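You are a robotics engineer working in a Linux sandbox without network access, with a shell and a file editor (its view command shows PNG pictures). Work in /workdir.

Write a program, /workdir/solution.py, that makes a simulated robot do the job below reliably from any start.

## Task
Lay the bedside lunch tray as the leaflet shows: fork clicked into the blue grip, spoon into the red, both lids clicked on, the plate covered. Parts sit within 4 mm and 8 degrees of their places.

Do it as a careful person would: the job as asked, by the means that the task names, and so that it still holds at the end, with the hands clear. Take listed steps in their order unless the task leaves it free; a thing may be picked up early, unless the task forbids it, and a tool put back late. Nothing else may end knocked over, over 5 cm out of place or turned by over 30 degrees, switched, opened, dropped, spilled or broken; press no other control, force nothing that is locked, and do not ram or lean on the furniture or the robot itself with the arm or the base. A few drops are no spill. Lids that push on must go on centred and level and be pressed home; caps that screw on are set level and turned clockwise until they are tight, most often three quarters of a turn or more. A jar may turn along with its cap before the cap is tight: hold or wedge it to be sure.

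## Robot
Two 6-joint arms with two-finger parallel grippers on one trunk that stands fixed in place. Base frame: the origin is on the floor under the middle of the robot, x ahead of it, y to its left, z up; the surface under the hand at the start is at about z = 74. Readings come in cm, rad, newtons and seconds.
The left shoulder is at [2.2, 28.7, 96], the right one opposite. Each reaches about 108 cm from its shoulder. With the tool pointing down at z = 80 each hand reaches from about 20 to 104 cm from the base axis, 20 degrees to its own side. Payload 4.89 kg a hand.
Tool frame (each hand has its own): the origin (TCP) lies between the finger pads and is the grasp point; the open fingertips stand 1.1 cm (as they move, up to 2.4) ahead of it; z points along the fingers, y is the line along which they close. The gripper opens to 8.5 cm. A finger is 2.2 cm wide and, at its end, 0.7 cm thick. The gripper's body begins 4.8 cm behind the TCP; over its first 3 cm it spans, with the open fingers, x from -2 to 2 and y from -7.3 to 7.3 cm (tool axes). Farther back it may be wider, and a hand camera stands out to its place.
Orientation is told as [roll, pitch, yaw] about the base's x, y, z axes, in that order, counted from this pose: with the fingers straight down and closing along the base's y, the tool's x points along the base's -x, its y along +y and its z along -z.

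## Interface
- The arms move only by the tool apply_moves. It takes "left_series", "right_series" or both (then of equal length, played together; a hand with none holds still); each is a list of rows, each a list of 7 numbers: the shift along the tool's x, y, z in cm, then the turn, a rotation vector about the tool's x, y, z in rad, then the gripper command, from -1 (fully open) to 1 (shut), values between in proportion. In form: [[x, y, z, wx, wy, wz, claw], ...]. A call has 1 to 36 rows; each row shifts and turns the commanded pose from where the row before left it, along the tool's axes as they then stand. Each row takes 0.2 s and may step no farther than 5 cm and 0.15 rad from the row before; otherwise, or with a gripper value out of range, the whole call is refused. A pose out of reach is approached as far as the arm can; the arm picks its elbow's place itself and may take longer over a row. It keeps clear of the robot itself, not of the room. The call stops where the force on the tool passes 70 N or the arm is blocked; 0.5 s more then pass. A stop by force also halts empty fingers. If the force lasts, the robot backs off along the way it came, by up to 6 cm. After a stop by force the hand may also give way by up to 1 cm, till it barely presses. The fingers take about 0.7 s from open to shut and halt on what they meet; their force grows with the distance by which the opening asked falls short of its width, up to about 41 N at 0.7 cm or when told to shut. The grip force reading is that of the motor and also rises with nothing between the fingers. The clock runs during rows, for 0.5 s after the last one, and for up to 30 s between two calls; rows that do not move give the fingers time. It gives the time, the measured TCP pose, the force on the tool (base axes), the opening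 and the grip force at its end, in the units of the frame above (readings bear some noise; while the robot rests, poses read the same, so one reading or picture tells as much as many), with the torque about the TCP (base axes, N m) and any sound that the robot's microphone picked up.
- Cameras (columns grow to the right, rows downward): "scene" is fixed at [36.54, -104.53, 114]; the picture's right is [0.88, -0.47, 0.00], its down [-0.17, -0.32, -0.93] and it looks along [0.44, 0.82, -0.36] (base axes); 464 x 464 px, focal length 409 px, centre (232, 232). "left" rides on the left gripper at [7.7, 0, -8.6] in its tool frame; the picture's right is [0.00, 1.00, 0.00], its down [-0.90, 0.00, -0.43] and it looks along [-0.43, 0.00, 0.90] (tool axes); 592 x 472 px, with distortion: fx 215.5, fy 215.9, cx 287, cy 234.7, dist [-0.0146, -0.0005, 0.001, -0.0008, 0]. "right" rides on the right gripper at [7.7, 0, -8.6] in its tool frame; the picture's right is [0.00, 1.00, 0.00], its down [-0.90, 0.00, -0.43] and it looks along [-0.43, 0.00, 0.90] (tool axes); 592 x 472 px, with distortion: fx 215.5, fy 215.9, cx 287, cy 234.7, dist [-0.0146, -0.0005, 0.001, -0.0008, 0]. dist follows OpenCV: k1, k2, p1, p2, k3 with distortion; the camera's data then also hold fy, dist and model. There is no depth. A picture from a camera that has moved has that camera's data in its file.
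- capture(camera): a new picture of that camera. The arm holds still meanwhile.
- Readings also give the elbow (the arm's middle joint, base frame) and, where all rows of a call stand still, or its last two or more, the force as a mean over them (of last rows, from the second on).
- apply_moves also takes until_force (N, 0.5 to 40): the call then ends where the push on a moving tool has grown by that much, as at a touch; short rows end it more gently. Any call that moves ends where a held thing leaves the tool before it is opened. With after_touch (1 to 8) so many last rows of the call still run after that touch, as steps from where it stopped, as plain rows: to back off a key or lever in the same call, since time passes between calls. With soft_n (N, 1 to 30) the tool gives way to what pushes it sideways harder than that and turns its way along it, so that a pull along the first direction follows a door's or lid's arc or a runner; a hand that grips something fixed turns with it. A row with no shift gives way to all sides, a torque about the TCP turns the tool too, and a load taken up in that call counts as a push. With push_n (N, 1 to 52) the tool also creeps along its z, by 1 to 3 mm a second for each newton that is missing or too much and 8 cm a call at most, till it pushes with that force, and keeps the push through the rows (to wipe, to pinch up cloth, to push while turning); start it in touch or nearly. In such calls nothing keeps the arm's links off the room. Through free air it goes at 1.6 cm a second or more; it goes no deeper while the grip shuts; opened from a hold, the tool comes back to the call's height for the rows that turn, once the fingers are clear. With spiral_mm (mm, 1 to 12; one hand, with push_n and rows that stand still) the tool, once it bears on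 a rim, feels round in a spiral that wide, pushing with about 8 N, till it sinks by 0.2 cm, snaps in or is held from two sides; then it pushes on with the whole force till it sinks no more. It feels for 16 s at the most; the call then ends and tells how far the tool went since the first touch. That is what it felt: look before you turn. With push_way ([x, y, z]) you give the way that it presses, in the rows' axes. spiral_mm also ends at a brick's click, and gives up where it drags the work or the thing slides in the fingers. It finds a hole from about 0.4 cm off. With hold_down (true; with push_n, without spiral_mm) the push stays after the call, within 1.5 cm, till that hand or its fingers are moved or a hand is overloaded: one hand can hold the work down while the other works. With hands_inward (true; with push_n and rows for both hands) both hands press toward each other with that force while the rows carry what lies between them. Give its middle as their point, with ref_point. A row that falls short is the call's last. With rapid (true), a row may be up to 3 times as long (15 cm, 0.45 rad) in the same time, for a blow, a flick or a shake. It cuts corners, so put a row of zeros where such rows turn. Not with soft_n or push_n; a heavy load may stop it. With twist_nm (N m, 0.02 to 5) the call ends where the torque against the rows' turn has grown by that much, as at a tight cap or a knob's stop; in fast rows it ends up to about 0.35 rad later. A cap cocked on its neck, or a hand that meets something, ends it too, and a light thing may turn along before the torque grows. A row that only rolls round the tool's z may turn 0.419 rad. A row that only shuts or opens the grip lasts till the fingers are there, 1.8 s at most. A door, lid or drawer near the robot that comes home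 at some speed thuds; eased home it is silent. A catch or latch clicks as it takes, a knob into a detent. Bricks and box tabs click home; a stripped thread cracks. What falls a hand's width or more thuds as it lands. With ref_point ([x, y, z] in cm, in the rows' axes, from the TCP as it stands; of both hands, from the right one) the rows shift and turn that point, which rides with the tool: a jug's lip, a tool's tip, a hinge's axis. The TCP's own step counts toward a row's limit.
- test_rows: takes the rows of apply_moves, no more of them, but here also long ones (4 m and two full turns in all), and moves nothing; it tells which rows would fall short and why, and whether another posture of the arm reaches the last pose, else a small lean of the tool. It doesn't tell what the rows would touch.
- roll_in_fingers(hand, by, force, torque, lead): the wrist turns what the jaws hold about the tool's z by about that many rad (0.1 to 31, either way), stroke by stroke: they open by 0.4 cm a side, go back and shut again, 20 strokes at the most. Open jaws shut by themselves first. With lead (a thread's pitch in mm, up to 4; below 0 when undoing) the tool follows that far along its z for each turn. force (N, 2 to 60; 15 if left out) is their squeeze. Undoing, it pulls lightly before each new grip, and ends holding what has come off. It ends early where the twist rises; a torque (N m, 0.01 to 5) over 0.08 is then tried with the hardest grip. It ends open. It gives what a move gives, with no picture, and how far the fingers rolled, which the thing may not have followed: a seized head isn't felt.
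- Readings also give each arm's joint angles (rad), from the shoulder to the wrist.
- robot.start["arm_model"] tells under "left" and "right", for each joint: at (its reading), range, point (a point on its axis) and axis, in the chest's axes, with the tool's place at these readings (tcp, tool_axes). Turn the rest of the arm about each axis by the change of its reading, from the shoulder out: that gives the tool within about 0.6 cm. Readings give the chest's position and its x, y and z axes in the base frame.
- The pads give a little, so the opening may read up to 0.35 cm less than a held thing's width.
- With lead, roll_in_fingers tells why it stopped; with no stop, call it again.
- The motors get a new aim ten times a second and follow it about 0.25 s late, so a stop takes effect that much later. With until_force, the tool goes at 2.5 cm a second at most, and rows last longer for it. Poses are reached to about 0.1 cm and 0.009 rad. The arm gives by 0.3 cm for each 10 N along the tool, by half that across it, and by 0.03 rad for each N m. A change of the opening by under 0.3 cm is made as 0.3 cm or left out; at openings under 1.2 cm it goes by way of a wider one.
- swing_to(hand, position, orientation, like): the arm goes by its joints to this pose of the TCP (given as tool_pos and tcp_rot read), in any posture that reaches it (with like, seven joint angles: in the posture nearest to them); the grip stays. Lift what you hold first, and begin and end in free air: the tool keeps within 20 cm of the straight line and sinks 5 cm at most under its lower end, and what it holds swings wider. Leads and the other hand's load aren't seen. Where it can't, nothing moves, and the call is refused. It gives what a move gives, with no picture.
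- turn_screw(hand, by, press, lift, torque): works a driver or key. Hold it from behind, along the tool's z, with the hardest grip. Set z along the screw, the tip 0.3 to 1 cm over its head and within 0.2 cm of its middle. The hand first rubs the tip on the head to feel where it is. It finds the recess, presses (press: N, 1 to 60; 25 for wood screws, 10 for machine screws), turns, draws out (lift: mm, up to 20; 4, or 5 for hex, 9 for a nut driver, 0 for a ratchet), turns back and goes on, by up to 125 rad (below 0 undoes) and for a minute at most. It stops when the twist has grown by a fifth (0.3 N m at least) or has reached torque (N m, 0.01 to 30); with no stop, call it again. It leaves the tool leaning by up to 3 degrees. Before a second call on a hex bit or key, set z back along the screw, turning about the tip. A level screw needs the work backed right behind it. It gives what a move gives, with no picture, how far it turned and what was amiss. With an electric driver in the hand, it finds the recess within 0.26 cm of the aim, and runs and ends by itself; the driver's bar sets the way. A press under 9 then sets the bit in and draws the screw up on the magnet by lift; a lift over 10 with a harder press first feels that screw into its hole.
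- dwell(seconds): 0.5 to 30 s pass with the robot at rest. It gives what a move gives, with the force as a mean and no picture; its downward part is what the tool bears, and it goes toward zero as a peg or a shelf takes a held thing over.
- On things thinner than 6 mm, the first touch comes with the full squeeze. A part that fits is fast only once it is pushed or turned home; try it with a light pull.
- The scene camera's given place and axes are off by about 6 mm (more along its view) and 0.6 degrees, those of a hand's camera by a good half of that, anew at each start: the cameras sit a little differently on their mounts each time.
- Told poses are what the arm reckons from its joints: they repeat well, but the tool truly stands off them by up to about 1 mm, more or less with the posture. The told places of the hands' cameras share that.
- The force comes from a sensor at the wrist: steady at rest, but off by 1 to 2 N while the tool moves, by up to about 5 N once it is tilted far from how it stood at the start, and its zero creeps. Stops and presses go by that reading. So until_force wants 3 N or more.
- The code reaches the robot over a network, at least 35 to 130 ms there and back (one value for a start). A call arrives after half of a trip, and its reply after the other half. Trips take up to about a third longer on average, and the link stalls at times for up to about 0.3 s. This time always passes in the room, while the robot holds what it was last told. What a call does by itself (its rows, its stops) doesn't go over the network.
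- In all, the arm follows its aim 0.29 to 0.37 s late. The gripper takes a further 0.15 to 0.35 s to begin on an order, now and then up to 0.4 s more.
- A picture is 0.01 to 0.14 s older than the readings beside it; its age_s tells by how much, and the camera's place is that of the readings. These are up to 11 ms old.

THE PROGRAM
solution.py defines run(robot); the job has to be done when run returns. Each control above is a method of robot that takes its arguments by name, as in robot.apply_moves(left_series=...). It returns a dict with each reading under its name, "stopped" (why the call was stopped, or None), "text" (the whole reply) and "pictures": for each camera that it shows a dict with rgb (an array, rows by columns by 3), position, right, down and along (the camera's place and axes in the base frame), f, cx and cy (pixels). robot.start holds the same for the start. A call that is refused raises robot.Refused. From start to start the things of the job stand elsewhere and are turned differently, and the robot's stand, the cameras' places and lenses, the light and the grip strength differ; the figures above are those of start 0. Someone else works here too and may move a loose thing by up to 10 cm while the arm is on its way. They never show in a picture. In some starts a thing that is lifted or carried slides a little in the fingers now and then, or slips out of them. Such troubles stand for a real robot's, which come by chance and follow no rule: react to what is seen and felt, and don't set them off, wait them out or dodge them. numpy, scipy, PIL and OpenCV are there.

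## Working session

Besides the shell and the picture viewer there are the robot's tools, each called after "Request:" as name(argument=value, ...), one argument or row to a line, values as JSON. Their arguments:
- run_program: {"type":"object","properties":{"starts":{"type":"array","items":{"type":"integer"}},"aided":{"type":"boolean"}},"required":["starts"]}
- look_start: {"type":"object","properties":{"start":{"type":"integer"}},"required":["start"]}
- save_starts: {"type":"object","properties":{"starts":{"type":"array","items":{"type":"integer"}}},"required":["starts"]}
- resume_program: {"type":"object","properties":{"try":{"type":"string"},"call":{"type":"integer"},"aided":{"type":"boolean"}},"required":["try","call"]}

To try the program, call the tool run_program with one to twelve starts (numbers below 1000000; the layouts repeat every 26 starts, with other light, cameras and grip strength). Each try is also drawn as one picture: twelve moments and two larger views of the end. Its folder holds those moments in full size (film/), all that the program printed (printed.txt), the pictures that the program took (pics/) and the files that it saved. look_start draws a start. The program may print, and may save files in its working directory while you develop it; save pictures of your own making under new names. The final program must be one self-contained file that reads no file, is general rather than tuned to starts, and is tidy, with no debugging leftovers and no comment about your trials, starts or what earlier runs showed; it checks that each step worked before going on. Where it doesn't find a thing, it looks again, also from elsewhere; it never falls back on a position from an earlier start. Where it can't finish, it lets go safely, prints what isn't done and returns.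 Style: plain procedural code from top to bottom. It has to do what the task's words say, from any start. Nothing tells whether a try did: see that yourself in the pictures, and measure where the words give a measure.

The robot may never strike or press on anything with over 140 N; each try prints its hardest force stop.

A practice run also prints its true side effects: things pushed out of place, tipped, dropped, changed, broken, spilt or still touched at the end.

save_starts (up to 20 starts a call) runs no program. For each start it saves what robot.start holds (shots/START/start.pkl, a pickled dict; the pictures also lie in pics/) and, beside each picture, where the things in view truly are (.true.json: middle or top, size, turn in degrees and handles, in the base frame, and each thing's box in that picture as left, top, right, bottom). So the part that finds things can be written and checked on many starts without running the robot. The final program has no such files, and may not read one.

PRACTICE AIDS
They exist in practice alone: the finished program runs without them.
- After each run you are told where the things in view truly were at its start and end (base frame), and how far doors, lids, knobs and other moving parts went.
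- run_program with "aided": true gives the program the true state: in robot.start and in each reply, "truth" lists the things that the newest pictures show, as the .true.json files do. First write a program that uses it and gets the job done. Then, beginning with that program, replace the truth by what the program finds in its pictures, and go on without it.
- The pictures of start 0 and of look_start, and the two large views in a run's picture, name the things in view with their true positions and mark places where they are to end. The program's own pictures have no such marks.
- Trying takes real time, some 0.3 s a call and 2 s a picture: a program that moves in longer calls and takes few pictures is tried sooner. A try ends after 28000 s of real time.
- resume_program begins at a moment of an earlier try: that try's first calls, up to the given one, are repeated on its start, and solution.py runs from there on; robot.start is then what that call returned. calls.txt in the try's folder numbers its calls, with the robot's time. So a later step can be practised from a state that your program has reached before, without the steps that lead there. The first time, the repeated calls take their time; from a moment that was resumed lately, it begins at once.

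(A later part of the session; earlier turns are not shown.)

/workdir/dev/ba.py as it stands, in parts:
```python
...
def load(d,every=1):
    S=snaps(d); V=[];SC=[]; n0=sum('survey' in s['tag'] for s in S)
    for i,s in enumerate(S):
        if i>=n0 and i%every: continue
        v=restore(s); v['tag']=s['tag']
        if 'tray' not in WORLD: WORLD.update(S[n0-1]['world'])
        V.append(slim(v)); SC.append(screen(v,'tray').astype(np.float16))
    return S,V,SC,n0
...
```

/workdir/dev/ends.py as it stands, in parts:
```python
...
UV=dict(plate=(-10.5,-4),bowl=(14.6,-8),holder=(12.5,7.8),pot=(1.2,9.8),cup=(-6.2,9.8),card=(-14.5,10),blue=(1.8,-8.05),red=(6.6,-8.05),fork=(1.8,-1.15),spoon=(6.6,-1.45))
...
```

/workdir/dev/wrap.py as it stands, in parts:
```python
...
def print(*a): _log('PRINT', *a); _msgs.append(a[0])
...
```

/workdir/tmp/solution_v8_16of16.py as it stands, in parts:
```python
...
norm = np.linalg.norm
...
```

View /workdir/runs/037_start1030/film.png

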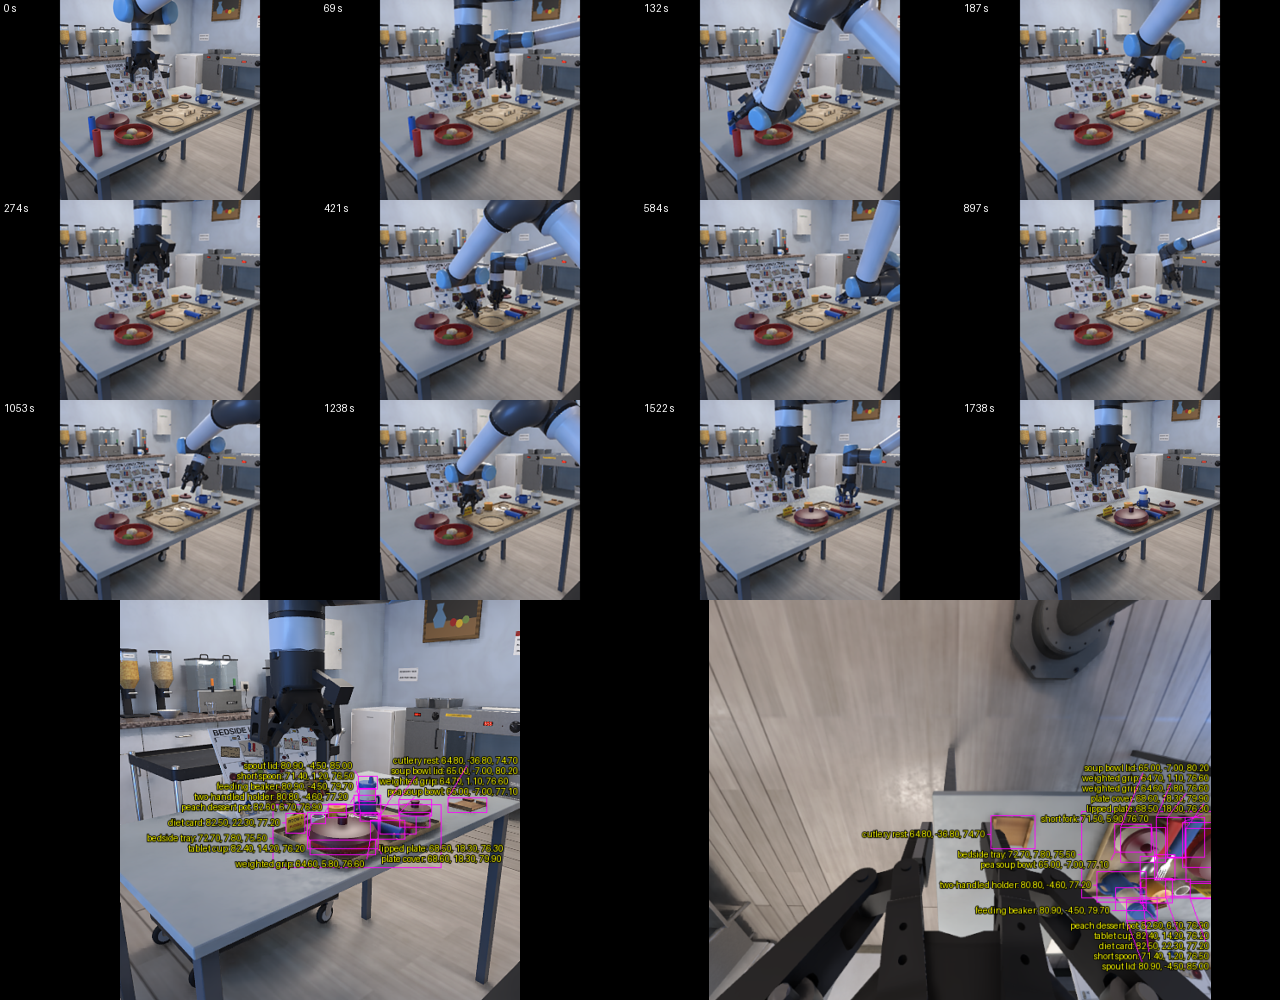

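```bash
cd /workdir/dev; ls ends_*; cat > t_bias.py <<'E'
import sys,glob, numpy as np
src=open('ends.py').read().split('for line in')[0]; exec(src)
R={k:[] for k in UV}; rows=[]
for f in sorted(glob.glob('ends_*.txt')):
  for line in open(f):
    s,rest=line.split(':'); T=dict(zip(N,(np.array(p.split(),float) for p in rest.split(';'))))
    x,y,_,a=T['tray']; c,n=np.cos(np.radians(a)),np.sin(np.radians(a)); e={}
    for k in UV:
        d=T[k][:2]-(x,y); e[k]=10*np.array([c*d[0]+n*d[1]-UV[k][0],-n*d[0]+c*d[1]-UV[k][1]]); R[k].append(e[k])
    print(s,a,'holder',e['holder'].round(1),'beaker',e['beaker'].round(1),'card',e['card'].round(1),'pot',e['pot'].round(1),'bowl',e['bowl'].round(1))
for k in R: r=np.array(R[k]); print(k,'mean',r.mean(0).round(2),'sd',r.std(0).round(2),'max',np.linalg.norm(r,axis=1).max().round(1))
E
python t_bias.py; grep -n "holder" ../src/*.py | head -40
```

```text
ends_028.txt
ends_029.txt
ends_037.txt
1000 -92.0 holder [0.3 1.4] beaker [0.3 2.4] card [-0.6 -0. ] pot [0.6 0.5] bowl [-1.2  1. ]
1001 -93.0 holder [0.1 0.7] beaker [-0.9  0.6] card [-0.4 -0.5] pot [0.8 0.8] bowl [ 0.4 -0.4]
1002 95.0 holder [0.3 0.4] beaker [ 1.2 -0.7] card [-1.  -1.9] pot [-0.5 -0.6] bowl [ 0.6 -0.1]
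1003 -89.0 holder [-0.6  0.8] beaker [-1.6  0.9] card [-0.3 -0.4] pot [-0.3 -0.2] bowl [0.7 1.4]
1004 -89.0 holder [-0.6  0.8] beaker [-0.6  1.8] card [0.7 0.5] pot [-0.3  0.8] bowl [-1.4  0.5]
1005 -89.0 holder [-0.6 -0.2] beaker [-0.6 -1.2] card [0.8 1.5] pot [-0.3 -0.2] bowl [-0.4 -1.6]
1006 -91.0 holder [-0.3  0.2] beaker [-1.4  1.2] card [0.2 0.5] pot [-0.7  0.2] bowl [-1.6 -0.5]
1007 -89.0 holder [ 0.3 -2.2] beaker [-0.7 -2.2] card [1.7 1.5] pot [ 1.7 -0.2] bowl [-0.4 -1.6]
1008 -90.0 holder [0. 1.] beaker [1. 2.] card [0. 0.] pot [1. 0.] bowl [1. 1.]
1009 -90.0 holder [ 0. -0.] beaker [ 0. -0.] card [1. 0.] pot [0. 1.] bowl [1. 1.]
1010 -90.0 holder [0. 0.] beaker [1. 1.] card [0. 1.] pot [1. 1.] bowl [0. 0.]
1011 -86.0 holder [ 0.7 -0.6] beaker [0.8 0.4] card [1.6 0.2] pot [0.9 0.3] bowl [-1.2 -0.3]
1012 -89.0 holder [-0.6  0.8] beaker [-1.6  0.9] card [0.7 0.5] pot [-0.3  0.8] bowl [0.7 1.4]
1013 -90.0 holder [-1. -0.] beaker [ 0. -0.] card [1. 0.] pot [ 1. -0.] bowl [-1.  0.]
1014 -91.0 holder [1.7 0.2] beaker [0.7 0.2] card [1.2 1.5] pot [ 0.3 -0.8] bowl [-0.6 -0.5]
1015 -91.0 holder [-0.3 -0.8] beaker [-1.3  0.2] card [1.2 0.5] pot [0.3 1.2] bowl [-1.6 -0.5]
1024 -87.0 holder [0.3 1.5] beaker [1.4 2.5] card [-0.  -1.3] pot [0.2 0.5] bowl [2.  0.1]
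1025 -90.0 holder [-2.  1.] beaker [-3.  2.] card [-1.  0.] pot [-2. -0.] bowl [-1.  2.]
1026 -92.0 holder [-0.7  0.4] beaker [-1.7  1.4] card [0.4 0. ] pot [0.6 0.5] bowl [-0.2  1. ]
1027 -93.0 holder [-0.9  0.6] beaker [-2.   1.5] card [-0.4 -0.5] pot [-1.2  0.7] bowl [0.3 1.5]
1028 95.0 holder [0.4 1.4] beaker [-0.6  1.5] card [-1.  -1.9] pot [-0.4  0.4] bowl [ 0.6 -0.1]
1029 -89.0 holder [-1.6  0.9] beaker [-2.6  1.9] card [-0.3 -0.4] pot [-1.3  0.8] bowl [-0.3  1.4]
1030 -89.0 holder [0.4 0.8] beaker [-0.6  1.8] card [1.7 0.5] pot [0.7 0.8] bowl [0.6 0.4]
1031 -89.0 holder [-0.6 -1.2] beaker [-1.6 -1.1] card [0.7 0.5] pot [ 0.7 -1.2] bowl [-1.4 -0.5]
plate mean [-0.19  0.05] sd [0.61 0.99] max 2.2
bowl mean [-0.18  0.29] sd [0.96 0.94] max 2.2
holder mean [-0.23  0.34] sd [0.76 0.85] max 2.2
pot mean [0.11 0.3 ] sd [0.84 0.6 ] max 2.0
cup mean [-0.07  0.19] sd [0.79 0.62] max 2.0
card mean [0.34 0.08] sd [0.85 0.89] max 2.3
blue mean [-0.07 -0.35] sd [0.73 0.4 ] max 1.6
red mean [-0.07 -0.14] sd [0.87 0.4 ] max 1.9
fork mean [-0.13 -0.33] sd [0.82 0.4 ] max 1.5
spoon mean [ 0.01 -0.09] sd [0.74 0.4 ] max 1.3
cover mean [-0.   0.3] sd [0.87 1.03] max 2.4
bowllid mean [-0.18  0.29] sd [0.96 0.94] max 2.2
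beaker mean [-0.61  0.79] sd [1.2  1.19] max 3.6
spoutlid mean [ -9.98 -31.42] sd [ 44.85 154.63] max 805.1
../src/a_model.py:104:RINGS = {"plate": (-10.5, -4.0, 6.33), "bowl": (14.6, -8.0, 3.34), "holder": (12.5, 7.8, 3.24),
../src/a_model.py:138:    "holder": [turned((2.8, 0), (2.88, 0.3), (2.86, 5.0))]
../src/a_model.py:168:    "holder": (5.8, 0.0, 7.6, 0.0, 3.6, 1.4, 1.6, 50, 180, (0, 180)),
../src/a_model.py:190:    "holder": ("tray", pose(*RINGS["holder"][:2], FLOOR), 0.5),
../src/a_model.py:191:    "beaker": ("holder", pose(z=0.4), 4.6),
../src/a_model.py:196:TOPPLING = ("blue grip", "red grip", "card", "beaker", "cup", "pot", "holder")
../src/c_move.py:13:    for holder, (name, in_tool) in list(HELD.items()):
../src/c_move.py:14:        WORLD[name] = tool(holder) @ in_tool
../src/c_move.py:16:        if opening(holder) < least or reading[holder + "_grip_force"] < 2:
../src/c_move.py:17:            del HELD[holder]
../src/d_see.py:42:    "holder": [ring(2.86, 5.0), ring(2.55, 5.0)]
../src/d_see.py:79:    "holder": {"blue": np.r_[around(2.0, 3.5), [(x, 0, 4.4) for x in (-5.3, -4, 4, 5.3)]]},
../src/d_see.py:170:    for piece in SOLIDS[name][:1 if name == "holder" else None]:
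../src/d_see.py:351:         "rest": range(0, 360, 10), "card": range(-180, 0, 10), "plate": range(0, 360, 20), "holder": range(0, 180, 10),
../src/e_task.py:6:LOOSE = ("leaflet", "plate", "cover", "holder", "bowl", "bowl lid", "spout lid", "blue grip", "red grip",
../src/e_task.py:199:    return TURNS[name] if name in ("plate", "holder", "spout lid") else (0,)
```

```bash
cd /workdir; ls shots | head -40 | tr '\n' ' '; ls shots/11/ shots/11/pics 2>/dev/null; python - <<'E'
import json,glob
f=glob.glob('/workdir/shots/11/pics/*scene*.true.json')+glob.glob('/workdir/shots/11/*scene*.true.json')
print(f); d=json.load(open(f[0])); print(json.dumps(d)[:900])
E
sed -n 120,330p src/e_task.py
```

```text
0 1 10 11 12 13 14 15 16 17 18 19 2 20 21 22 23 24 25 3 4 5 6 7 8 9 shots/11/:
pics
start.pkl

shots/11/pics:
000_left.json
000_left.png
000_left.true.json
000_right.json
000_right.png
000_right.true.json
000_scene.json
000_scene.png
000_scene.true.json
['/workdir/shots/11/pics/000_scene.true.json']
{"time_s": 0.0, "things": [{"name": "bedside tray", "centre": [75.7, 0.4, 75.5], "size": [40.0, 28.0, 2.9], "yaw": -90.0, "tilt": 0, "foot_top_z": [74.0, 76.9], "box": [191, 231, 357, 297]}, {"name": "lipped plate", "centre": [65.5, 34.6, 75.6], "size": [16.6, 16.6, 3.2], "yaw": 106.0, "tilt": 0, "foot_top_z": [74.0, 77.2], "box": [204, 289, 290, 335]}, {"name": "pea soup bowl", "centre": [86.8, -33.0, 76.3], "size": [8.4, 8.4, 4.7], "yaw": -89.0, "tilt": 0, "foot_top_z": [74.0, 78.7], "box": [283, 210, 310, 230]}, {"name": "two-handled holder", "centre": [77.1, -30.3, 76.5], "size": [12.3, 5.8, 5.0], "yaw": -97.0, "tilt": 0, "foot_top_z": [74.0, 79.0], "box": [311, 215, 332, 237]}, {"name": "peach dessert pot", "centre": [97.4, -22.3, 76.2], "size": [5.2, 5.2, 4.4], "yaw": 21.0,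 "tilt": 0, "foot_top_z": [74.0, 78.4], "box": [241, 214, 258, 232]}, {"name": "tablet cup", "centre": [97.7, 
                break
    if "tray" not in WORLD:
        raise RuntimeError("the tray is not found")
    close = [view for hand in ("right", "left") for view in
             look_at(hand, WORLD["tray"][:3, 3], 24, ((-60, -20), (0, -5), (110, -5), (-130, -10)))]
    for _ in range(2):
        note("tray", calibrate(views + close, WORLD["tray"])[0])
    for name in [name for name in LOOSE if name in WORLD]:
        frame = WORLD["tray"] @ inv(tray) @ WORLD[name]
        note(name, fit(name, views, frame, resting(name, frame), windows=WIDE)[0])


def in_sight(name, view, points):
    """Whether these points of a thing are in the picture, with no hand and no other thing in front of them."""
    rays = np.linspace(points, camera_of(view)[:3, 3], 120)[1:].reshape(1, -1, 3)
    return (headroom(terrain(solids([name])), rays)[0, 0] > 0
            and lookup(screen(view, name), project(view, points)).max() < 1e3)


def right_way_round(name, views, frame):
    """Turn a pose end for end if the part's dark mark shows at the other end."""
    mark, swap = MARKS[name]
    votes = []
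    for way in (frame, frame @ swap):
        points, shades = place(way, mark), []
        for view in views if name == "card" else look_against(way @ pose(z=10)):
            sight = (inv(way) @ camera_of(view))[:3, 3] - mark.mean(0)
            if (abs(sight[1]) if name == "card" else sight[2]) > 0.4 * norm(sight) and in_sight(name, view, points):
                dark, light = np.percentile(lookup(view["tone"][..., 0], project(view, points)), (8, 85)) + 10
                shades.append(np.log(light / dark))
        votes.append(np.mean(shades or [0.25]))
    return frame if votes[0] >= votes[1] else frame @ swap


def loosely(name):
    """How far a rough pose may be off if nothing is known of how the thing lies."""
    return (0.4, 0.8, 0.4, 0.12, 0.05, 0.08) if name in CUTLERY else (0.6, 0.6, 0.6, 0.15, 0.15, 0.15)


def find_fallen(name, views, last):
    """Search round a part's last known pose, however it lies there; a near fit counts for more."""
    x, y = place(last, np.concatenate(SOLIDS[name])).mean(0)[:2]
    frames = [pose(x, y, TABLE + z) @ way for z in (0.1, 0.8, 1.6, 2.6, 4.0) for way in postures(name)]
    near = best([find(name, views, frames, 5, 0.45, loosely(name), 12),
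                 find(name, views, [last], 3, 0.5, loosely(name))])
    far = near if near[1] > 0.65 else find(name, views, frames, 13, 0.6, loosely(name), 20)
    return far if far[1] > 1.12 * near[1] else near


def search(name):
    """Find a part that is not where it was: near that place, however it lies, or else anywhere."""
    last = WORLD.pop(name, None)
    frame, grade, views = None, 0.0, []
    if last is not None:
        x, y = middle(name, last)[:2]
        views = look_round((x, y, TABLE + 2), 28)
        frame, grade = find_fallen(name, views, last)
    if grade < SURE:
        views, far = [], overview()
        frame, grade = best([(frame, grade)] + [
            find(name, far, [pose(79, y, TABLE + z) @ way for way in postures(name)], 37, 0.7, loosely(name))
            for y in (-35, 35) for z in (0, FOOT.get(name, FLOOR))])
    if grade > LOST:
        WORLD[name] = frame
        views += look_round(middle(name, frame), 20)
        ways = [frame, frame @ pose(z=2 * middle(name)[2], roll=180)][:2 if frame[2, 2] < -0.5 else 1]
        frames = [way @ pose(yaw=yaw) for way in ways for yaw in twirls(name)]
        frame, grade = find(name, views, frames, 1.5, 0.3, loosely(name))
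    if grade < FOUND:
        WORLD.pop(name, None)
        raise RuntimeError("the %s is not found" % name)
    if name in MARKS and abs(frame[2, 2]) < 0.8:
        WORLD[name] = frame if last is None or frame[:3, 2] @ last[:3, 2] > 0 else frame @ MARKS[name][1]
        frame = right_way_round(name, views, WORLD[name])
    note(name, pose(*frame[:3, 3], heading(frame)) if frame[2, 2] > np.cos(np.radians(3)) else frame)


def twirls(name):
    """Turns about a part's own axis that leave its outline much the same."""
    return TURNS[name] if name in ("plate", "holder", "spout lid") else (0,)


def recheck(name, view):
    """Correct a resting part's pose from a close picture; give how far it was off, in cm."""
    before = WORLD[name]
    frame, grade = fit(name, [view], before, resting(name, before))
    other, other_grade = find(name, [view], [before @ pose(yaw=yaw) for yaw in twirls(name)], 2.5, 0.3)
    if other_grade > 1.05 * grade:
        frame, grade = other, other_grade
    if grade < (LOST if apart(before, frame) < 0.4 else FOUND):
        raise RuntimeError("the %s is not where it was" % name)
    note(name, frame)
    return apart(before, frame)


def on_edge(hand):
    """Whether a held piece of cutlery has turned, so that the fingers pinch its faces."""
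    return HELD[hand][0] in CUTLERY and opening(hand) < 0.7


def recheck_load(hand):
    """See how the held part sits in the fingers, and whether it has slid; give the picture."""
    view = photograph(hand)
    name = HELD[hand][0]
    pads, deep = tool(hand) @ pose(z=1.5), name not in CUTLERY
    frame, grade = fit(name, [view], WORLD[name], (0.15, 0.05, 0, 0.02 * deep, 0.05 * deep, 0.03), pivot=pads)
    slid = hunt(name, [view], [screen(view, name)], WORLD[name], (0.9, 0, 0.9 * deep, 0, 0.15 * deep, 0), pads)
    spread = 0.15, 0.05, 0.15 * deep, 0.02 * deep, 0.05 * deep, 0.03
    slid, slid_grade = best(fit(name, [view], start, spread, pivot=pads) for start in (frame, slid))
    if slid_grade > 1.05 * grade and apart(frame, slid) > 0.35:
        frame, grade = slid, slid_grade
    if grade < 0.2 or on_edge(hand):
        HELD[hand] = name, inv(tool(hand)) @ pose(z=-3.0) @ WORLD[name]
        raise RuntimeError("the %s has turned in the fingers" % name)
    if grade > FOUND:
        HELD[hand] = name, inv(tool(hand)) @ frame
        WORLD[name] = frame
    return view


def on_top(name):
    """The part that goes on this one, if it is there; else None."""
    return next((part for part, (base, local, _) in STEPS.items() if base == name != "tray"
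                 and part in WORLD and distance(WORLD[part], WORLD[name] @ local) < 3), None)


def gone(name, view):
    """Tell whether a picture that should show a thing plainly does not."""
    points = place(WORLD[name], sample(LINES[name], spacing_for(name, 40))[0])
    shown = (lookup(screen(view, name), project(view, points)) < points[:, 2]).mean()
    return (shown > (0.35 if name == "tray" else 0.7) and distance(camera_of(view), WORLD[name]) < 48
            and fit(name, [view], WORLD[name], resting(name, WORLD[name]))[1] < LOST)


def watch(view, target):
    """Find again whatever has left its place, by this picture; tell whether anything had."""
    names = [name for name in WORLD.keys() - {target, "rest", "stand"} if not on_top(name) and gone(name, view)]
    for name in names:
        if name == "leaflet":
            frame, grade = find_set_out(name, overview())
            WORLD[name] = frame if grade > FOUND else WORLD[name]
        elif name == "tray" or name in LAID:
            inspect()
        else:
            search(name)
    if names:
        park_both()
    return bool(names)


def goal_of(name):
    """Where a part belongs: on what carries it, but turned as the tray is. The loose cover splits the difference."""
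    base, local, _ = STEPS[name]
    if base == "tray":
        return WORLD[base] @ local
    error = inv(WORLD[base]) @ goal_of(base)
    return WORLD[base] @ pose(*error[:2, 3] / 2 * (name == "cover"), yaw=heading(error)) @ local


def misplaced(name):
    """How far a part is from sitting in its place; over 1 is more than the play of its seat explains."""
    error = inv(goal_of(name)) @ WORLD[name]
    shift = middle(name, WORLD[name]) - middle(name, goal_of(name))
    if name in CRADLES:
        shift -= np.clip(shift @ WORLD[name][:3, 2], -0.3, 0.6) * WORLD[name][:3, 2]
    period = GRASPS[name]["period"]
    turn = abs((heading(error) + period / 2) % period - period / 2) if period > 10 else 0
    return max(norm(shift[:2]) / 0.45, shift[2] / 0.25, -shift[2] / 0.6, turn / 6, angle(error[:3, 2], (0, 0, 1)) / 6)


def inspect():
    """Measure the tray again, and strike from the list what no longer sits in its place and can be laid anew."""
    views = look_round(WORLD["tray"][:3, 3], 27)
    tray, grade = fit("tray", views, WORLD["tray"], (0.5, 0.5, 0, 0, 0, 0.03), windows=WIDE)
    if grade < SURE:
        note("tray", find_tray(overview()))
        views = look_round(WORLD["tray"][:3, 3], 27)
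        tray, grade = fit("tray", views, WORLD["tray"], (1, 1, 0, 0, 0, 0.05), windows=WIDE)
    note("tray", tray)
    for name in [name for name in LAID if name not in ("plate", "bowl", "beaker") or not on_top(name)]:
        frame, grade = fit(name, views, WORLD[name], resting(name, WORLD[name]))
        tipped, tipped_grade = fit(name, views, WORLD[name], loosely(name))
        if tipped_grade > 1.15 * grade and not on_top(name):
            frame, grade = tipped, tipped_grade
        if grade > FOUND:
            WORLD[name] = frame
        fast = {name, on_top(name), on_top(on_top(name))} & set(LAID) & {*CUTLERY, *LIDS}
        if not fast and (misplaced(name) > 1 or grade < FOUND and not on_top(name)):
            LAID[:] = [part for part in LAID if part not in (name, on_top(name))]


# ---------------------------------------------------------------- handling

NUDGES = np.array([(0, 0), (0, 0), (0.1, 0), (-0.1, 0), (0, 0.14), (0, -0.14), (0.2, 0), (-0.2, 0),
                   (0.1, 0.14), (-0.1, -0.14), (0.1, -0.14), (-0.1, 0.14), (0, 0.28), (0, -0.28),
                   (0.25, 0.25), (-0.25, -0.25), (0.25, -0.25), (-0.25, 0.25)])


def take(name, goal):
    """Grasp a part so that it can go to a goal; give the hand, and the goal turned to suit the grasp."""
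    spec = GRASPS[name]
    watched = 0
    for _ in range(7):
        choice = plan(name, WORLD[name], goal())
        if choice is None:
            raise RuntimeError("no hand can take the %s to its place" % name)
        hand, grasp, gap, deeper, end = choice
        park(OTHER[hand])
        if watched == 0:
            watched = 1
            views = look_at(hand, (WORLD[name] + end)[:3, 3] / 2, 36, ((0, 0), (0, -20), (-40, -30)), 1)
```

Request:
run_program(
  starts=[1032,1033,1034,1035,1036,1037,1038,1039],
)

```text
start 1032: the program ran to its end; ended at 1035 s after 572 calls; force stops 0; side effects: none; picture: runs/038_start1032/film.png
truly, at the start (base frame, cm): bedside tray middle [69.5, 0.2, 75.5], turned -91.0 degrees; lipped plate middle [62.3, 31.7, 75.6], turned -82.0 degrees; pea soup bowl middle [90.6, -27.9, 76.3], turned -175.0 degrees; two-handled holder middle [76.0, -30.1, 76.5], turned 99.0 degrees; peach dessert pot middle [91.1, -3.0, 76.2], turned 172.0 degrees; tablet cup middle [89.1, -13.8, 75.5], turned 15.0 degrees; plate cover middle [87.9, 39.9, 76.8], turned 145.0 degrees; feeding beaker middle [72.8, -47.5, 78.6], turned -139.0 degrees; diet card middle [88.7, 7.7, 77.3], turned -87.0 degrees; weighted grip middle [61.5, 47.6, 79.0], turned -145.0 degrees; weighted grip middle [55.3, 55.1, 79.0], turned -61.0 degrees; short fork middle [55.2, -37.9, 75.8], turned -20.0 degrees; short spoon middle [60.0, -39.4, 75.5], turned -20.0 degrees; soup bowl lid middle [87.2, -44.7, 75.5], turned -156.0 degrees; spout lid middle [65.2, -27.0, 75.7], turned -2.0 degrees; cutlery rest middle [57.8, -38.1, 74.7], turned -110.0 degrees
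truly, at the end (base frame, cm): bedside tray middle [69.5, 0.2, 75.5], turned -91.0 degrees; lipped plate middle [65.8, 10.7, 76.3], turned -92.0 degrees; pea soup bowl middle [61.2, -14.3, 77.1], turned -175.0 degrees; two-handled holder middle [77.1, -12.5, 77.2], turned 90.0 degrees; peach dessert pot middle [79.3, -1.3, 76.9], turned 172.0 degrees; tablet cup middle [79.5, 6.1, 76.2], turned 32.0 degrees; plate cover middle [65.7, 10.7, 79.9], turned 143.0 degrees; feeding beaker middle [77.2, -12.6, 79.7], turned -140.0 degrees; diet card middle [79.8, 14.4, 77.2], turned -91.0 degrees; weighted grip middle [61.4, -1.4, 76.6], turned 88.0 degrees; weighted grip middle [61.3, -6.2, 76.6], turned -91.0 degrees; short fork middle [68.3, -1.5, 76.7], turned 89.0 degrees; short spoon middle [67.9, -6.3, 76.5], turned 89.0 degrees; soup bowl lid middle [61.2, -14.3, 80.2], turned -157.0 degrees; spout lid middle [77.2, -12.6, 85.0], turned -93.0 degrees; cutlery rest middle [57.8, -38.1, 74.7], turned -110.0 degrees
438 s: the cup fell from the fingers
661 s: the bowl is not where it was
the tray is laid

start 1033: the program ran to its end; ended at 980 s after 514 calls; force stops 0; side effects: none; picture: runs/038_start1033/film.png
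truly, at the start (base frame, cm): bedside tray middle [69.4, 6.5, 75.5], turned -89.0 degrees; lipped plate middle [61.3, 38.4, 75.6], turned -92.0 degrees; pea soup bowl middle [82.9, -23.5, 76.3], turned 169.0 degrees; two-handled holder middle [72.8, -26.3, 76.5], turned -87.0 degrees; peach dessert pot middle [92.8, -20.2, 76.2], turned 102.0 degrees; tablet cup middle [63.7, -19.0, 75.5], turned 98.0 degrees; plate cover middle [80.9, 46.5, 76.8], turned 3.0 degrees; feeding beaker middle [75.8, -44.3, 78.6], turned 36.0 degrees; diet card middle [89.2, 18.1, 77.3], turned -112.0 degrees; weighted grip middle [57.4, 53.7, 79.0], turned 128.0 degrees; weighted grip middle [80.4, 33.4, 79.0], turned -175.0 degrees; short fork middle [59.1, -38.2, 75.8], turned -15.0 degrees; short spoon middle [64.0, -39.3, 75.5], turned -15.0 degrees; soup bowl lid middle [93.2, -37.2, 75.5], turned -2.0 degrees; spout lid middle [55.6, -22.8, 75.7], turned 4.0 degrees; cutlery rest middle [61.7, -38.2, 74.7], turned -105.0 degrees
truly, at the end (base frame, cm): bedside tray middle [69.4, 6.5, 75.5], turned -89.0 degrees; lipped plate middle [65.4, 17.0, 76.3], turned -89.0 degrees; pea soup bowl middle [61.5, -8.2, 77.1], turned 170.0 degrees; two-handled holder middle [77.3, -5.9, 77.2], turned -89.0 degrees; peach dessert pot middle [79.2, 5.3, 76.9], turned 103.0 degrees; tablet cup middle [79.1, 12.8, 76.2], turned 99.0 degrees; plate cover middle [65.3, 16.9, 79.9], turned 3.0 degrees; feeding beaker middle [77.2, -5.9, 79.7], turned 36.0 degrees; diet card middle [79.2, 21.1, 77.2], turned -89.0 degrees; weighted grip middle [61.4, 4.7, 76.6], turned 91.0 degrees; weighted grip middle [61.3, -0.1, 76.6], turned 91.0 degrees; short fork middle [68.3, 4.8, 76.8], turned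 91.0 degrees; short spoon middle [67.9, 0.0, 76.5], turned 91.0 degrees; soup bowl lid middle [61.5, -8.2, 80.2], turned -2.0 degrees; spout lid middle [77.2, -5.9, 85.0], turned -95.0 degrees; cutlery rest middle [61.7, -38.2, 74.7], turned -105.0 degrees
the tray is laid

start 1034: the program ran to its end; ended at 960 s after 496 calls; force stops 0; side effects: none; picture: runs/038_start1034/film.png
truly, at the start (base frame, cm): bedside tray middle [74.1, 4.7, 75.5], turned -90.0 degrees; lipped plate middle [67.1, 37.9, 75.6], turned 125.0 degrees; pea soup bowl middle [88.0, -29.2, 76.3], turned -107.0 degrees; two-handled holder middle [76.8, -28.0, 76.5], turned -85.0 degrees; peach dessert pot middle [99.8, -37.0, 76.2], turned -10.0 degrees; tablet cup middle [100.6, -25.5, 75.5], turned 174.0 degrees; plate cover middle [95.4, 37.1, 76.8], turned 177.0 degrees; feeding beaker middle [76.3, -41.2, 78.6], turned 165.0 degrees; diet card middle [93.2, 9.7, 77.3], turned -88.0 degrees; weighted grip middle [65.3, 54.2, 79.0], turned 110.0 degrees; weighted grip middle [92.2, 24.0, 79.0], turned -9.0 degrees; short fork middle [61.9, -28.2, 75.8], turned -30.0 degrees; short spoon middle [66.3, -30.5, 75.5], turned -30.0 degrees; soup bowl lid middle [97.4, -49.6, 75.5], turned -142.0 degrees; spout lid middle [94.1, -15.8, 75.7], turned -67.0 degrees; cutlery rest middle [64.4, -28.8, 74.7], turned -120.0 degrees
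truly, at the end (base frame, cm): bedside tray middle [74.1, 4.7, 75.5], turned -90.0 degrees; lipped plate middle [70.1, 15.2, 76.3], turned -91.0 degrees; pea soup bowl middle [66.2, -10.0, 77.1], turned -106.0 degrees; two-handled holder middle [82.0, -7.9, 77.2], turned -90.0 degrees; peach dessert pot middle [84.0, 3.5, 76.9], turned -11.0 degrees; tablet cup middle [83.9, 10.9, 76.2], turned -136.0 degrees; plate cover middle [70.2, 15.2, 79.9], turned 178.0 degrees; feeding beaker middle [82.0, -7.8, 79.7], turned 165.0 degrees; diet card middle [84.1, 19.2, 77.2], turned -90.0 degrees; weighted grip middle [66.0, 3.0, 76.6], turned 90.0 degrees; weighted grip middle [66.0, -1.9, 76.6], turned -90.0 degrees; short fork middle [72.9, 3.0, 76.7], turned 90.0 degrees; short spoon middle [72.6, -1.8, 76.5], turned 90.0 degrees; soup bowl lid middle [66.2, -10.0, 80.2], turned -142.0 degrees; spout lid middle [82.0, -7.8, 85.0], turned -89.0 degrees; cutlery rest middle [64.4, -28.8, 74.7], turned -120.0 degrees
the tray is laid

start 1035: the program ran to its end; ended at 892 s after 495 calls; force stops 0; side effects: none; picture: runs/038_start1035/film.png
truly, at the start (base frame, cm): bedside tray middle [74.5, -10.0, 75.5], turned -90.0 degrees; lipped plate middle [65.5, 23.1, 75.6], turned -87.0 degrees; pea soup bowl middle [103.1, -32.0, 76.3], turned 180.0 degrees; two-handled holder middle [79.5, -38.0, 76.5], turned 24.0 degrees; peach dessert pot middle [93.1, -22.3, 76.2], turned -87.0 degrees; tablet cup middle [93.9, -9.5, 75.5], turned 48.0 degrees; plate cover middle [85.8, 23.8, 76.8], turned -88.0 degrees; feeding beaker middle [97.4, -61.3, 78.6], turned -110.0 degrees; diet card middle [95.2, 1.2, 77.3], turned -82.0 degrees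; weighted grip middle [80.5, 40.2, 79.0], turned 55.0 degrees; weighted grip middle [64.0, 38.2, 79.0], turned -112.0 degrees; short fork middle [60.6, -50.5, 75.8], turned -10.0 degrees; short spoon middle [65.5, -51.0, 75.5], turned -10.0 degrees; soup bowl lid middle [77.8, -53.0, 75.5], turned -5.0 degrees; spout lid middle [62.9, -37.8, 75.7], turned -166.0 degrees; cutlery rest middle [63.1, -50.2, 74.7], turned -100.0 degrees
truly, at the end (base frame, cm): bedside tray middle [74.5, -10.0, 75.5], turned -90.0 degrees; lipped plate middle [70.5, 0.5, 76.3], turned -90.0 degrees; pea soup bowl middle [66.5, -24.5, 77.1], turned 180.0 degrees; two-handled holder middle [82.4, -22.4, 77.2], turned 90.0 degrees; peach dessert pot middle [84.3, -11.2, 76.9], turned -86.0 degrees; tablet cup middle [84.3, -3.7, 76.2], turned 78.0 degrees; plate cover middle [70.5, 0.4, 79.9], turned -89.0 degrees; feeding beaker middle [82.3, -22.4, 79.7], turned -109.0 degrees; diet card middle [84.5, 4.5, 77.2], turned -90.0 degrees; weighted grip middle [66.4, -11.9, 76.6], turned 90.0 degrees; weighted grip middle [66.4, -16.7, 76.6], turned -90.0 degrees; short fork middle [73.3, -11.9, 76.7], turned 90.0 degrees; short spoon middle [73.0, -16.7, 76.5], turned 90.0 degrees; soup bowl lid middle [66.5, -24.5, 80.2], turned -6.0 degrees; spout lid middle [82.3, -22.4, 85.0], turned -88.0 degrees; cutlery rest middle [63.2, -50.2, 74.7], turned -100.0 degrees
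the tray is laid

start 1036: the program ran to its end; ended at 904 s after 495 calls; force stops 0; side effects: none; picture: runs/038_start1036/film.png
truly, at the start (base frame, cm): bedside tray middle [70.6, 5.4, 75.5], turned -90.0 degrees; lipped plate middle [62.1, 38.8, 75.6], turned -95.0 degrees; pea soup bowl middle [89.1, -23.3, 76.3], turned -86.0 degrees; two-handled holder middle [77.8, -24.9, 76.5], turned -88.0 degrees; peach dessert pot middle [78.2, -39.0, 76.2], turned 19.0 degrees; tablet cup middle [91.0, 7.0, 75.5], turned -53.0 degrees; plate cover middle [90.1, 39.8, 76.8], turned -161.0 degrees; feeding beaker middle [52.2, -41.2, 78.6], turned -178.0 degrees; diet card middle [92.0, 22.4, 77.3], turned -85.0 degrees; weighted grip middle [75.3, 32.2, 79.0], turned 37.0 degrees; weighted grip middle [70.6, 53.1, 79.0], turned 116.0 degrees; short fork middle [63.9, -39.7, 75.8], turned 1.0 degrees; short spoon middle [68.9, -39.3, 75.5], turned 1.0 degrees; soup bowl lid middle [95.4, -37.2, 75.5], turned 10.0 degrees; spout lid middle [68.4, -20.1, 75.7], turned 2.0 degrees; cutlery rest middle [66.4, -38.9, 74.7], turned -89.0 degrees
truly, at the end (base frame, cm): bedside tray middle [70.6, 5.4, 75.5], turned -90.0 degrees; lipped plate middle [66.7, 15.8, 76.3], turned -91.0 degrees; pea soup bowl middle [62.6, -9.1, 77.1], turned -87.0 degrees; two-handled holder middle [78.4, -7.1, 77.2], turned -90.0 degrees; peach dessert pot middle [80.4, 4.2, 76.9], turned 21.0 degrees; tablet cup middle [80.4, 11.6, 76.2], turned -85.0 degrees; plate cover middle [66.7, 15.7, 79.9], turned -161.0 degrees; feeding beaker middle [78.4, -7.0, 79.7], turned -179.0 degrees; diet card middle [80.7, 19.8, 77.2], turned -90.0 degrees; weighted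 grip middle [62.5, 3.6, 76.6], turned 89.0 degrees; weighted grip middle [62.5, -1.3, 76.6], turned 90.0 degrees; short fork middle [69.4, 3.5, 76.8], turned 89.0 degrees; short spoon middle [69.1, -1.3, 76.5], turned 90.0 degrees; soup bowl lid middle [62.6, -9.1, 80.2], turned 10.0 degrees; spout lid middle [78.4, -7.0, 85.0], turned -91.0 degrees; cutlery rest middle [66.4, -38.9, 74.7], turned -89.0 degrees
the tray is laid

start 1037: the program ran to its end; ended at 1020 s after 537 calls; force stops 0; side effects: none; picture: runs/038_start1037/film.png
truly, at the start (base frame, cm): bedside tray middle [69.0, 6.5, 75.5], turned -86.0 degrees; lipped plate middle [62.7, 40.9, 75.6], turned -175.0 degrees; pea soup bowl middle [84.0, -22.7, 76.3], turned -92.0 degrees; two-handled holder middle [68.4, -24.5, 76.5], turned -89.0 degrees; peach dessert pot middle [91.7, 10.4, 76.2], turned -180.0 degrees; tablet cup middle [93.5, -21.8, 75.5], turned 51.0 degrees; plate cover middle [88.5, 44.2, 76.8], turned -142.0 degrees; feeding beaker middle [59.8, -20.7, 78.6], turned 12.0 degrees; diet card middle [91.6, 23.6, 77.3], turned -96.0 degrees; weighted grip middle [55.6, 53.6, 79.0], turned 126.0 degrees; weighted grip middle [70.5, 60.1, 79.0], turned 172.0 degrees; short fork middle [55.8, -36.8, 75.8], turned -7.0 degrees; short spoon middle [60.8, -37.1, 75.5], turned -7.0 degrees; soup bowl lid middle [84.5, -39.9, 75.5], turned -154.0 degrees; spout lid middle [69.4, -49.1, 75.7], turned -87.0 degrees; cutlery rest middle [58.4, -36.4, 74.7], turned -97.0 degrees
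truly, at the end (base frame, cm): bedside tray middle [69.0, 6.5, 75.5], turned -86.0 degrees; lipped plate middle [64.3, 16.8, 76.3], turned -84.0 degrees; pea soup bowl middle [62.0, -8.5, 77.1], turned -88.0 degrees; two-handled holder middle [77.6, -5.5, 77.2], turned -86.0 degrees; peach dessert pot middle [78.9, 5.9, 76.9], turned -176.0 degrees; tablet cup middle [78.4, 13.4, 76.2], turned 94.0 degrees; plate cover middle [64.3, 16.9, 79.9], turned -139.0 degrees; feeding beaker middle [77.5, -5.6, 79.7], turned 14.0 degrees; diet card middle [78.1, 21.7, 77.2], turned -86.0 degrees; weighted grip middle [61.1, 4.3, 76.6], turned 94.0 degrees; weighted grip middle [61.4, -0.5, 76.6], turned 94.0 degrees; short fork middle [68.0, 4.7, 76.8], turned 94.0 degrees; short spoon middle [68.0, -0.1, 76.5], turned 94.0 degrees; soup bowl lid middle [62.0, -8.5, 80.2], turned -151.0 degrees; spout lid middle [77.5, -5.6, 85.0], turned -85.0 degrees; cutlery rest middle [58.4, -36.4, 74.7], turned -97.0 degrees
the tray is laid

start 1038: the program ran to its end; ended at 945 s after 504 calls; force stops 0; side effects: none; picture: runs/038_start1038/film.png
truly, at the start (base frame, cm): bedside tray middle [66.7, -5.8, 75.5], turned -89.0 degrees; lipped plate middle [62.9, 27.8, 75.6], turned -85.0 degrees; pea soup bowl middle [91.3, -22.6, 76.3], turned -108.0 degrees; two-handled holder middle [72.8, -34.5, 76.5], turned -90.0 degrees; peach dessert pot middle [92.2, -3.7, 76.2], turned 88.0 degrees; tablet cup middle [90.7, -36.4, 75.5], turned 134.0 degrees; plate cover middle [94.5, 29.1, 76.8], turned -2.0 degrees; feeding beaker middle [81.5, -40.1, 78.6], turned -2.0 degrees; diet card middle [92.2, 5.4, 77.3], turned -82.0 degrees; weighted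 grip middle [56.9, 43.8, 79.0], turned -86.0 degrees; weighted grip middle [78.0, 35.7, 79.0], turned 134.0 degrees; short fork middle [56.2, -48.1, 75.8], turned -19.0 degrees; short spoon middle [61.1, -49.4, 75.5], turned -19.0 degrees; soup bowl lid middle [103.2, -46.5, 75.5], turned -122.0 degrees; spout lid middle [59.0, -36.1, 75.7], turned -83.0 degrees; cutlery rest middle [58.8, -48.2, 74.7], turned -109.0 degrees
truly, at the end (base frame, cm): bedside tray middle [66.7, -5.8, 75.5], turned -89.0 degrees; lipped plate middle [62.6, 4.6, 76.3], turned -88.0 degrees; pea soup bowl middle [59.1, -20.6, 77.1], turned -107.0 degrees; two-handled holder middle [74.7, -18.1, 77.2], turned -89.0 degrees; peach dessert pot middle [76.6, -6.8, 76.9], turned 80.0 degrees; tablet cup middle [76.4, 0.6, 76.2], turned 135.0 degrees; plate cover middle [62.7, 4.6, 79.9], turned -1.0 degrees; feeding beaker middle [74.7, -18.0, 79.7], turned -2.0 degrees; diet card middle [76.5, 8.8, 77.2], turned -89.0 degrees; weighted grip middle [58.7, -7.8, 76.6], turned -89.0 degrees; weighted grip middle [58.8, -12.5, 76.6], turned 91.0 degrees; short fork middle [65.6, -7.7, 76.8], turned 91.0 degrees; short spoon middle [65.4, -12.4, 76.5], turned 91.0 degrees; soup bowl lid middle [59.1, -20.6, 80.2], turned -121.0 degrees; spout lid middle [74.7, -18.0, 85.0], turned -87.0 degrees; cutlery rest middle [58.9, -48.2, 74.7], turned -109.0 degrees
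the tray is laid

start 1039: the program ran to its end; ended at 865 s after 476 calls; force stops 0; side effects: none; picture: runs/038_start1039/film.png
truly, at the start (base frame, cm): bedside tray middle [69.5, -10.0, 75.5], turned -90.0 degrees; lipped plate middle [59.0, 27.7, 75.6], turned 72.0 degrees; pea soup bowl middle [84.5, -40.4, 76.3], turned 21.0 degrees; two-handled holder middle [72.5, -43.8, 76.5], turned -88.0 degrees; peach dessert pot middle [101.2, -37.4, 76.2], turned -59.0 degrees; tablet cup middle [88.7, -27.9, 75.5], turned 102.0 degrees; plate cover middle [90.1, 24.1, 76.8], turned -3.0 degrees; feeding beaker middle [96.9, -55.4, 78.6], turned -157.0 degrees; diet card middle [89.8, -2.0, 77.3], turned -88.0 degrees; weighted grip middle [76.9, 36.9, 79.0], turned 100.0 degrees; weighted grip middle [71.3, 44.4, 79.0], turned 148.0 degrees; short fork middle [56.9, -53.4, 75.8], turned 8.0 degrees; short spoon middle [61.8, -52.5, 75.5], turned 8.0 degrees; soup bowl lid middle [71.6, -60.0, 75.5], turned 76.0 degrees; spout lid middle [63.4, -39.4, 75.7], turned -83.0 degrees; cutlery rest middle [59.3, -52.4, 74.7], turned -82.0 degrees
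truly, at the end (base frame, cm): bedside tray middle [69.5, -10.0, 75.5], turned -90.0 degrees; lipped plate middle [65.4, 0.5, 76.3], turned -89.0 degrees; pea soup bowl middle [61.5, -24.6, 77.1], turned 22.0 degrees; two-handled holder middle [77.4, -22.5, 77.2], turned -89.0 degrees; peach dessert pot middle [79.4, -11.3, 76.9], turned -78.0 degrees; tablet cup middle [79.3, -3.9, 76.2], turned 72.0 degrees; plate cover middle [65.5, 0.4, 79.9], turned -3.0 degrees; feeding beaker middle [77.5, -22.6, 79.7], turned -156.0 degrees; diet card middle [79.5, 4.5, 77.2], turned -90.0 degrees; weighted grip middle [61.4, -11.8, 76.6], turned 90.0 degrees; weighted grip middle [61.4, -16.5, 76.6], turned -90.0 degrees; short fork middle [68.3, -11.8, 76.8], turned 90.0 degrees; short spoon middle [68.0, -16.5, 76.5], turned 90.0 degrees; soup bowl lid middle [61.5, -24.6, 80.2], turned 76.0 degrees; spout lid middle [77.5, -22.6, 85.0], turned -93.0 degrees; cutlery rest middle [59.3, -52.4, 74.7], turned -82.0 degrees
the tray is laid
```

```bash
cd /workdir/dev; cat > ends_038.txt <<'E'
1032: 69.5 0.2 75.5 -91;65.8 10.7 76.3 -92;61.2 -14.3 77.1 -175;77.1 -12.5 77.2 90;79.3 -1.3 76.9 172;79.5 6.1 76.2 32;65.7 10.7 79.9 143;77.2 -12.6 79.7 -140;79.8 14.4 77.2 -91;61.4 -1.4 76.6 88;61.3 -6.2 76.6 -91;68.3 -1.5 76.7 89;67.9 -6.3 76.5 89;61.2 -14.3 80.2 -157;77.2 -12.6 85.0 -93
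1033: 69.4 6.5 75.5 -89;65.4 17.0 76.3 -89;61.5 -8.2 77.1 170;77.3 -5.9 77.2 -89;79.2 5.3 76.9 103;79.1 12.8 76.2 99;65.3 16.9 79.9 3;77.2 -5.9 79.7 36;79.2 21.1 77.2 -89;61.4 4.7 76.6 91;61.3 -0.1 76.6 91;68.3 4.8 76.8 91;67.9 0.0 76.5 91;61.5 -8.2 80.2 -2;77.2 -5.9 85.0 -95
1034: 74.1 4.7 75.5 -90;70.1 15.2 76.3 -91;66.2 -10.0 77.1 -106;82.0 -7.9 77.2 -90;84.0 3.5 76.9 -11;83.9 10.9 76.2 -136;70.2 15.2 79.9 178;82.0 -7.8 79.7 165;84.1 19.2 77.2 -90;66.0 3.0 76.6 90;66.0 -1.9 76.6 -90;72.9 3.0 76.7 90;72.6 -1.8 76.5 90;66.2 -10.0 80.2 -142;82.0 -7.8 85.0 -89
1035: 74.5 -10.0 75.5 -90;70.5 0.5 76.3 -90;66.5 -24.5 77.1 180;82.4 -22.4 77.2 90;84.3 -11.2 76.9 -86;84.3 -3.7 76.2 78;70.5 0.4 79.9 -89;82.3 -22.4 79.7 -109;84.5 4.5 77.2 -90;66.4 -11.9 76.6 90;66.4 -16.7 76.6 -90;73.3 -11.9 76.7 90;73.0 -16.7 76.5 90;66.5 -24.5 80.2 -6;82.3 -22.4 85.0 -88
1036: 70.6 5.4 75.5 -90;66.7 15.8 76.3 -91;62.6 -9.1 77.1 -87;78.4 -7.1 77.2 -90;80.4 4.2 76.9 21;80.4 11.6 76.2 -85;66.7 15.7 79.9 -161;78.4 -7.0 79.7 -179;80.7 19.8 77.2 -90;62.5 3.6 76.6 89;62.5 -1.3 76.6 90;69.4 3.5 76.8 89;69.1 -1.3 76.5 90;62.6 -9.1 80.2 10;78.4 -7.0 85.0 -91
1037: 69.0 6.5 75.5 -86;64.3 16.8 76.3 -84;62.0 -8.5 77.1 -88;77.6 -5.5 77.2 -86;78.9 5.9 76.9 -176;78.4 13.4 76.2 94;64.3 16.9 79.9 -139;77.5 -5.6 79.7 14;78.1 21.7 77.2 -86;61.1 4.3 76.6 94;61.4 -0.5 76.6 94;68.0 4.7 76.8 94;68.0 -0.1 76.5 94;62.0 -8.5 80.2 -151;77.5 -5.6 85.0 -85
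1038: 66.7 -5.8 75.5 -89;62.6 4.6 76.3 -88;59.1 -20.6 77.1 -107;74.7 -18.1 77.2 -89;76.6 -6.8 76.9 80;76.4 0.6 76.2 135;62.7 4.6 79.9 -1;74.7 -18.0 79.7 -2;76.5 8.8 77.2 -89;58.7 -7.8 76.6 -89;58.8 -12.5 76.6 91;65.6 -7.7 76.8 91;65.4 -12.4 76.5 91;59.1 -20.6 80.2 -121;74.7 -18.0 85.0 -87
1039: 69.5 -10.0 75.5 -90;65.4 0.5 76.3 -89;61.5 -24.6 77.1 22;77.4 -22.5 77.2 -89;79.4 -11.3 76.9 -78;79.3 -3.9 76.2 72;65.5 0.4 79.9 -3;77.5 -22.6 79.7 -156;79.5 4.5 77.2 -90;61.4 -11.8 76.6 90;61.4 -16.5 76.6 -90;68.3 -11.8 76.8 90;68.0 -16.5 76.5 90;61.5 -24.6 80.2 76;77.5 -22.6 85.0 -93
E
python ends.py ends_038.txt; cmp ../solution.py ../tmp/solution_v10.py && echo same; ls ../runs/038_start1033 ../runs/038_start1033/pics | tail -22
```

```text
1032 OK  worst mm: beaker 2.0 | deg: spoutlid 2.0 | height mm: fork 0.5
1033 OK  worst mm: beaker 2.2 | deg: spoutlid 6.0 | height mm: fork 0.5
1034 OK  worst mm: bowl 1.4 | deg: plate 1.0 | height mm: fork 0.5
1035 OK  worst mm: holder 1.4 | deg: spoutlid 2.0 | height mm: fork 0.5
1036 OK  worst mm: cover 2.2 | deg: plate 1.0 | height mm: fork 0.5
1037 OK  worst mm: beaker 2.3 | deg: plate 2.0 | height mm: fork 0.5
1038 OK  worst mm: cover 1.8 | deg: spoutlid 2.0 | height mm: fork 0.5
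1039 OK  worst mm: beaker 2.2 | deg: spoutlid 3.0 | height mm: fork 0.5
same
514_left.json
514_left.png
517_right.json
517_right.png
520_right.json
520_right.png
522_right.json
522_right.png
526_right.json
526_right.png
529_right.json
529_right.png
536_right.json
536_right.png
554_left.json
554_left.png
556_left.json
556_left.png
558_left.json
558_left.png
561_left.json
561_left.png
```

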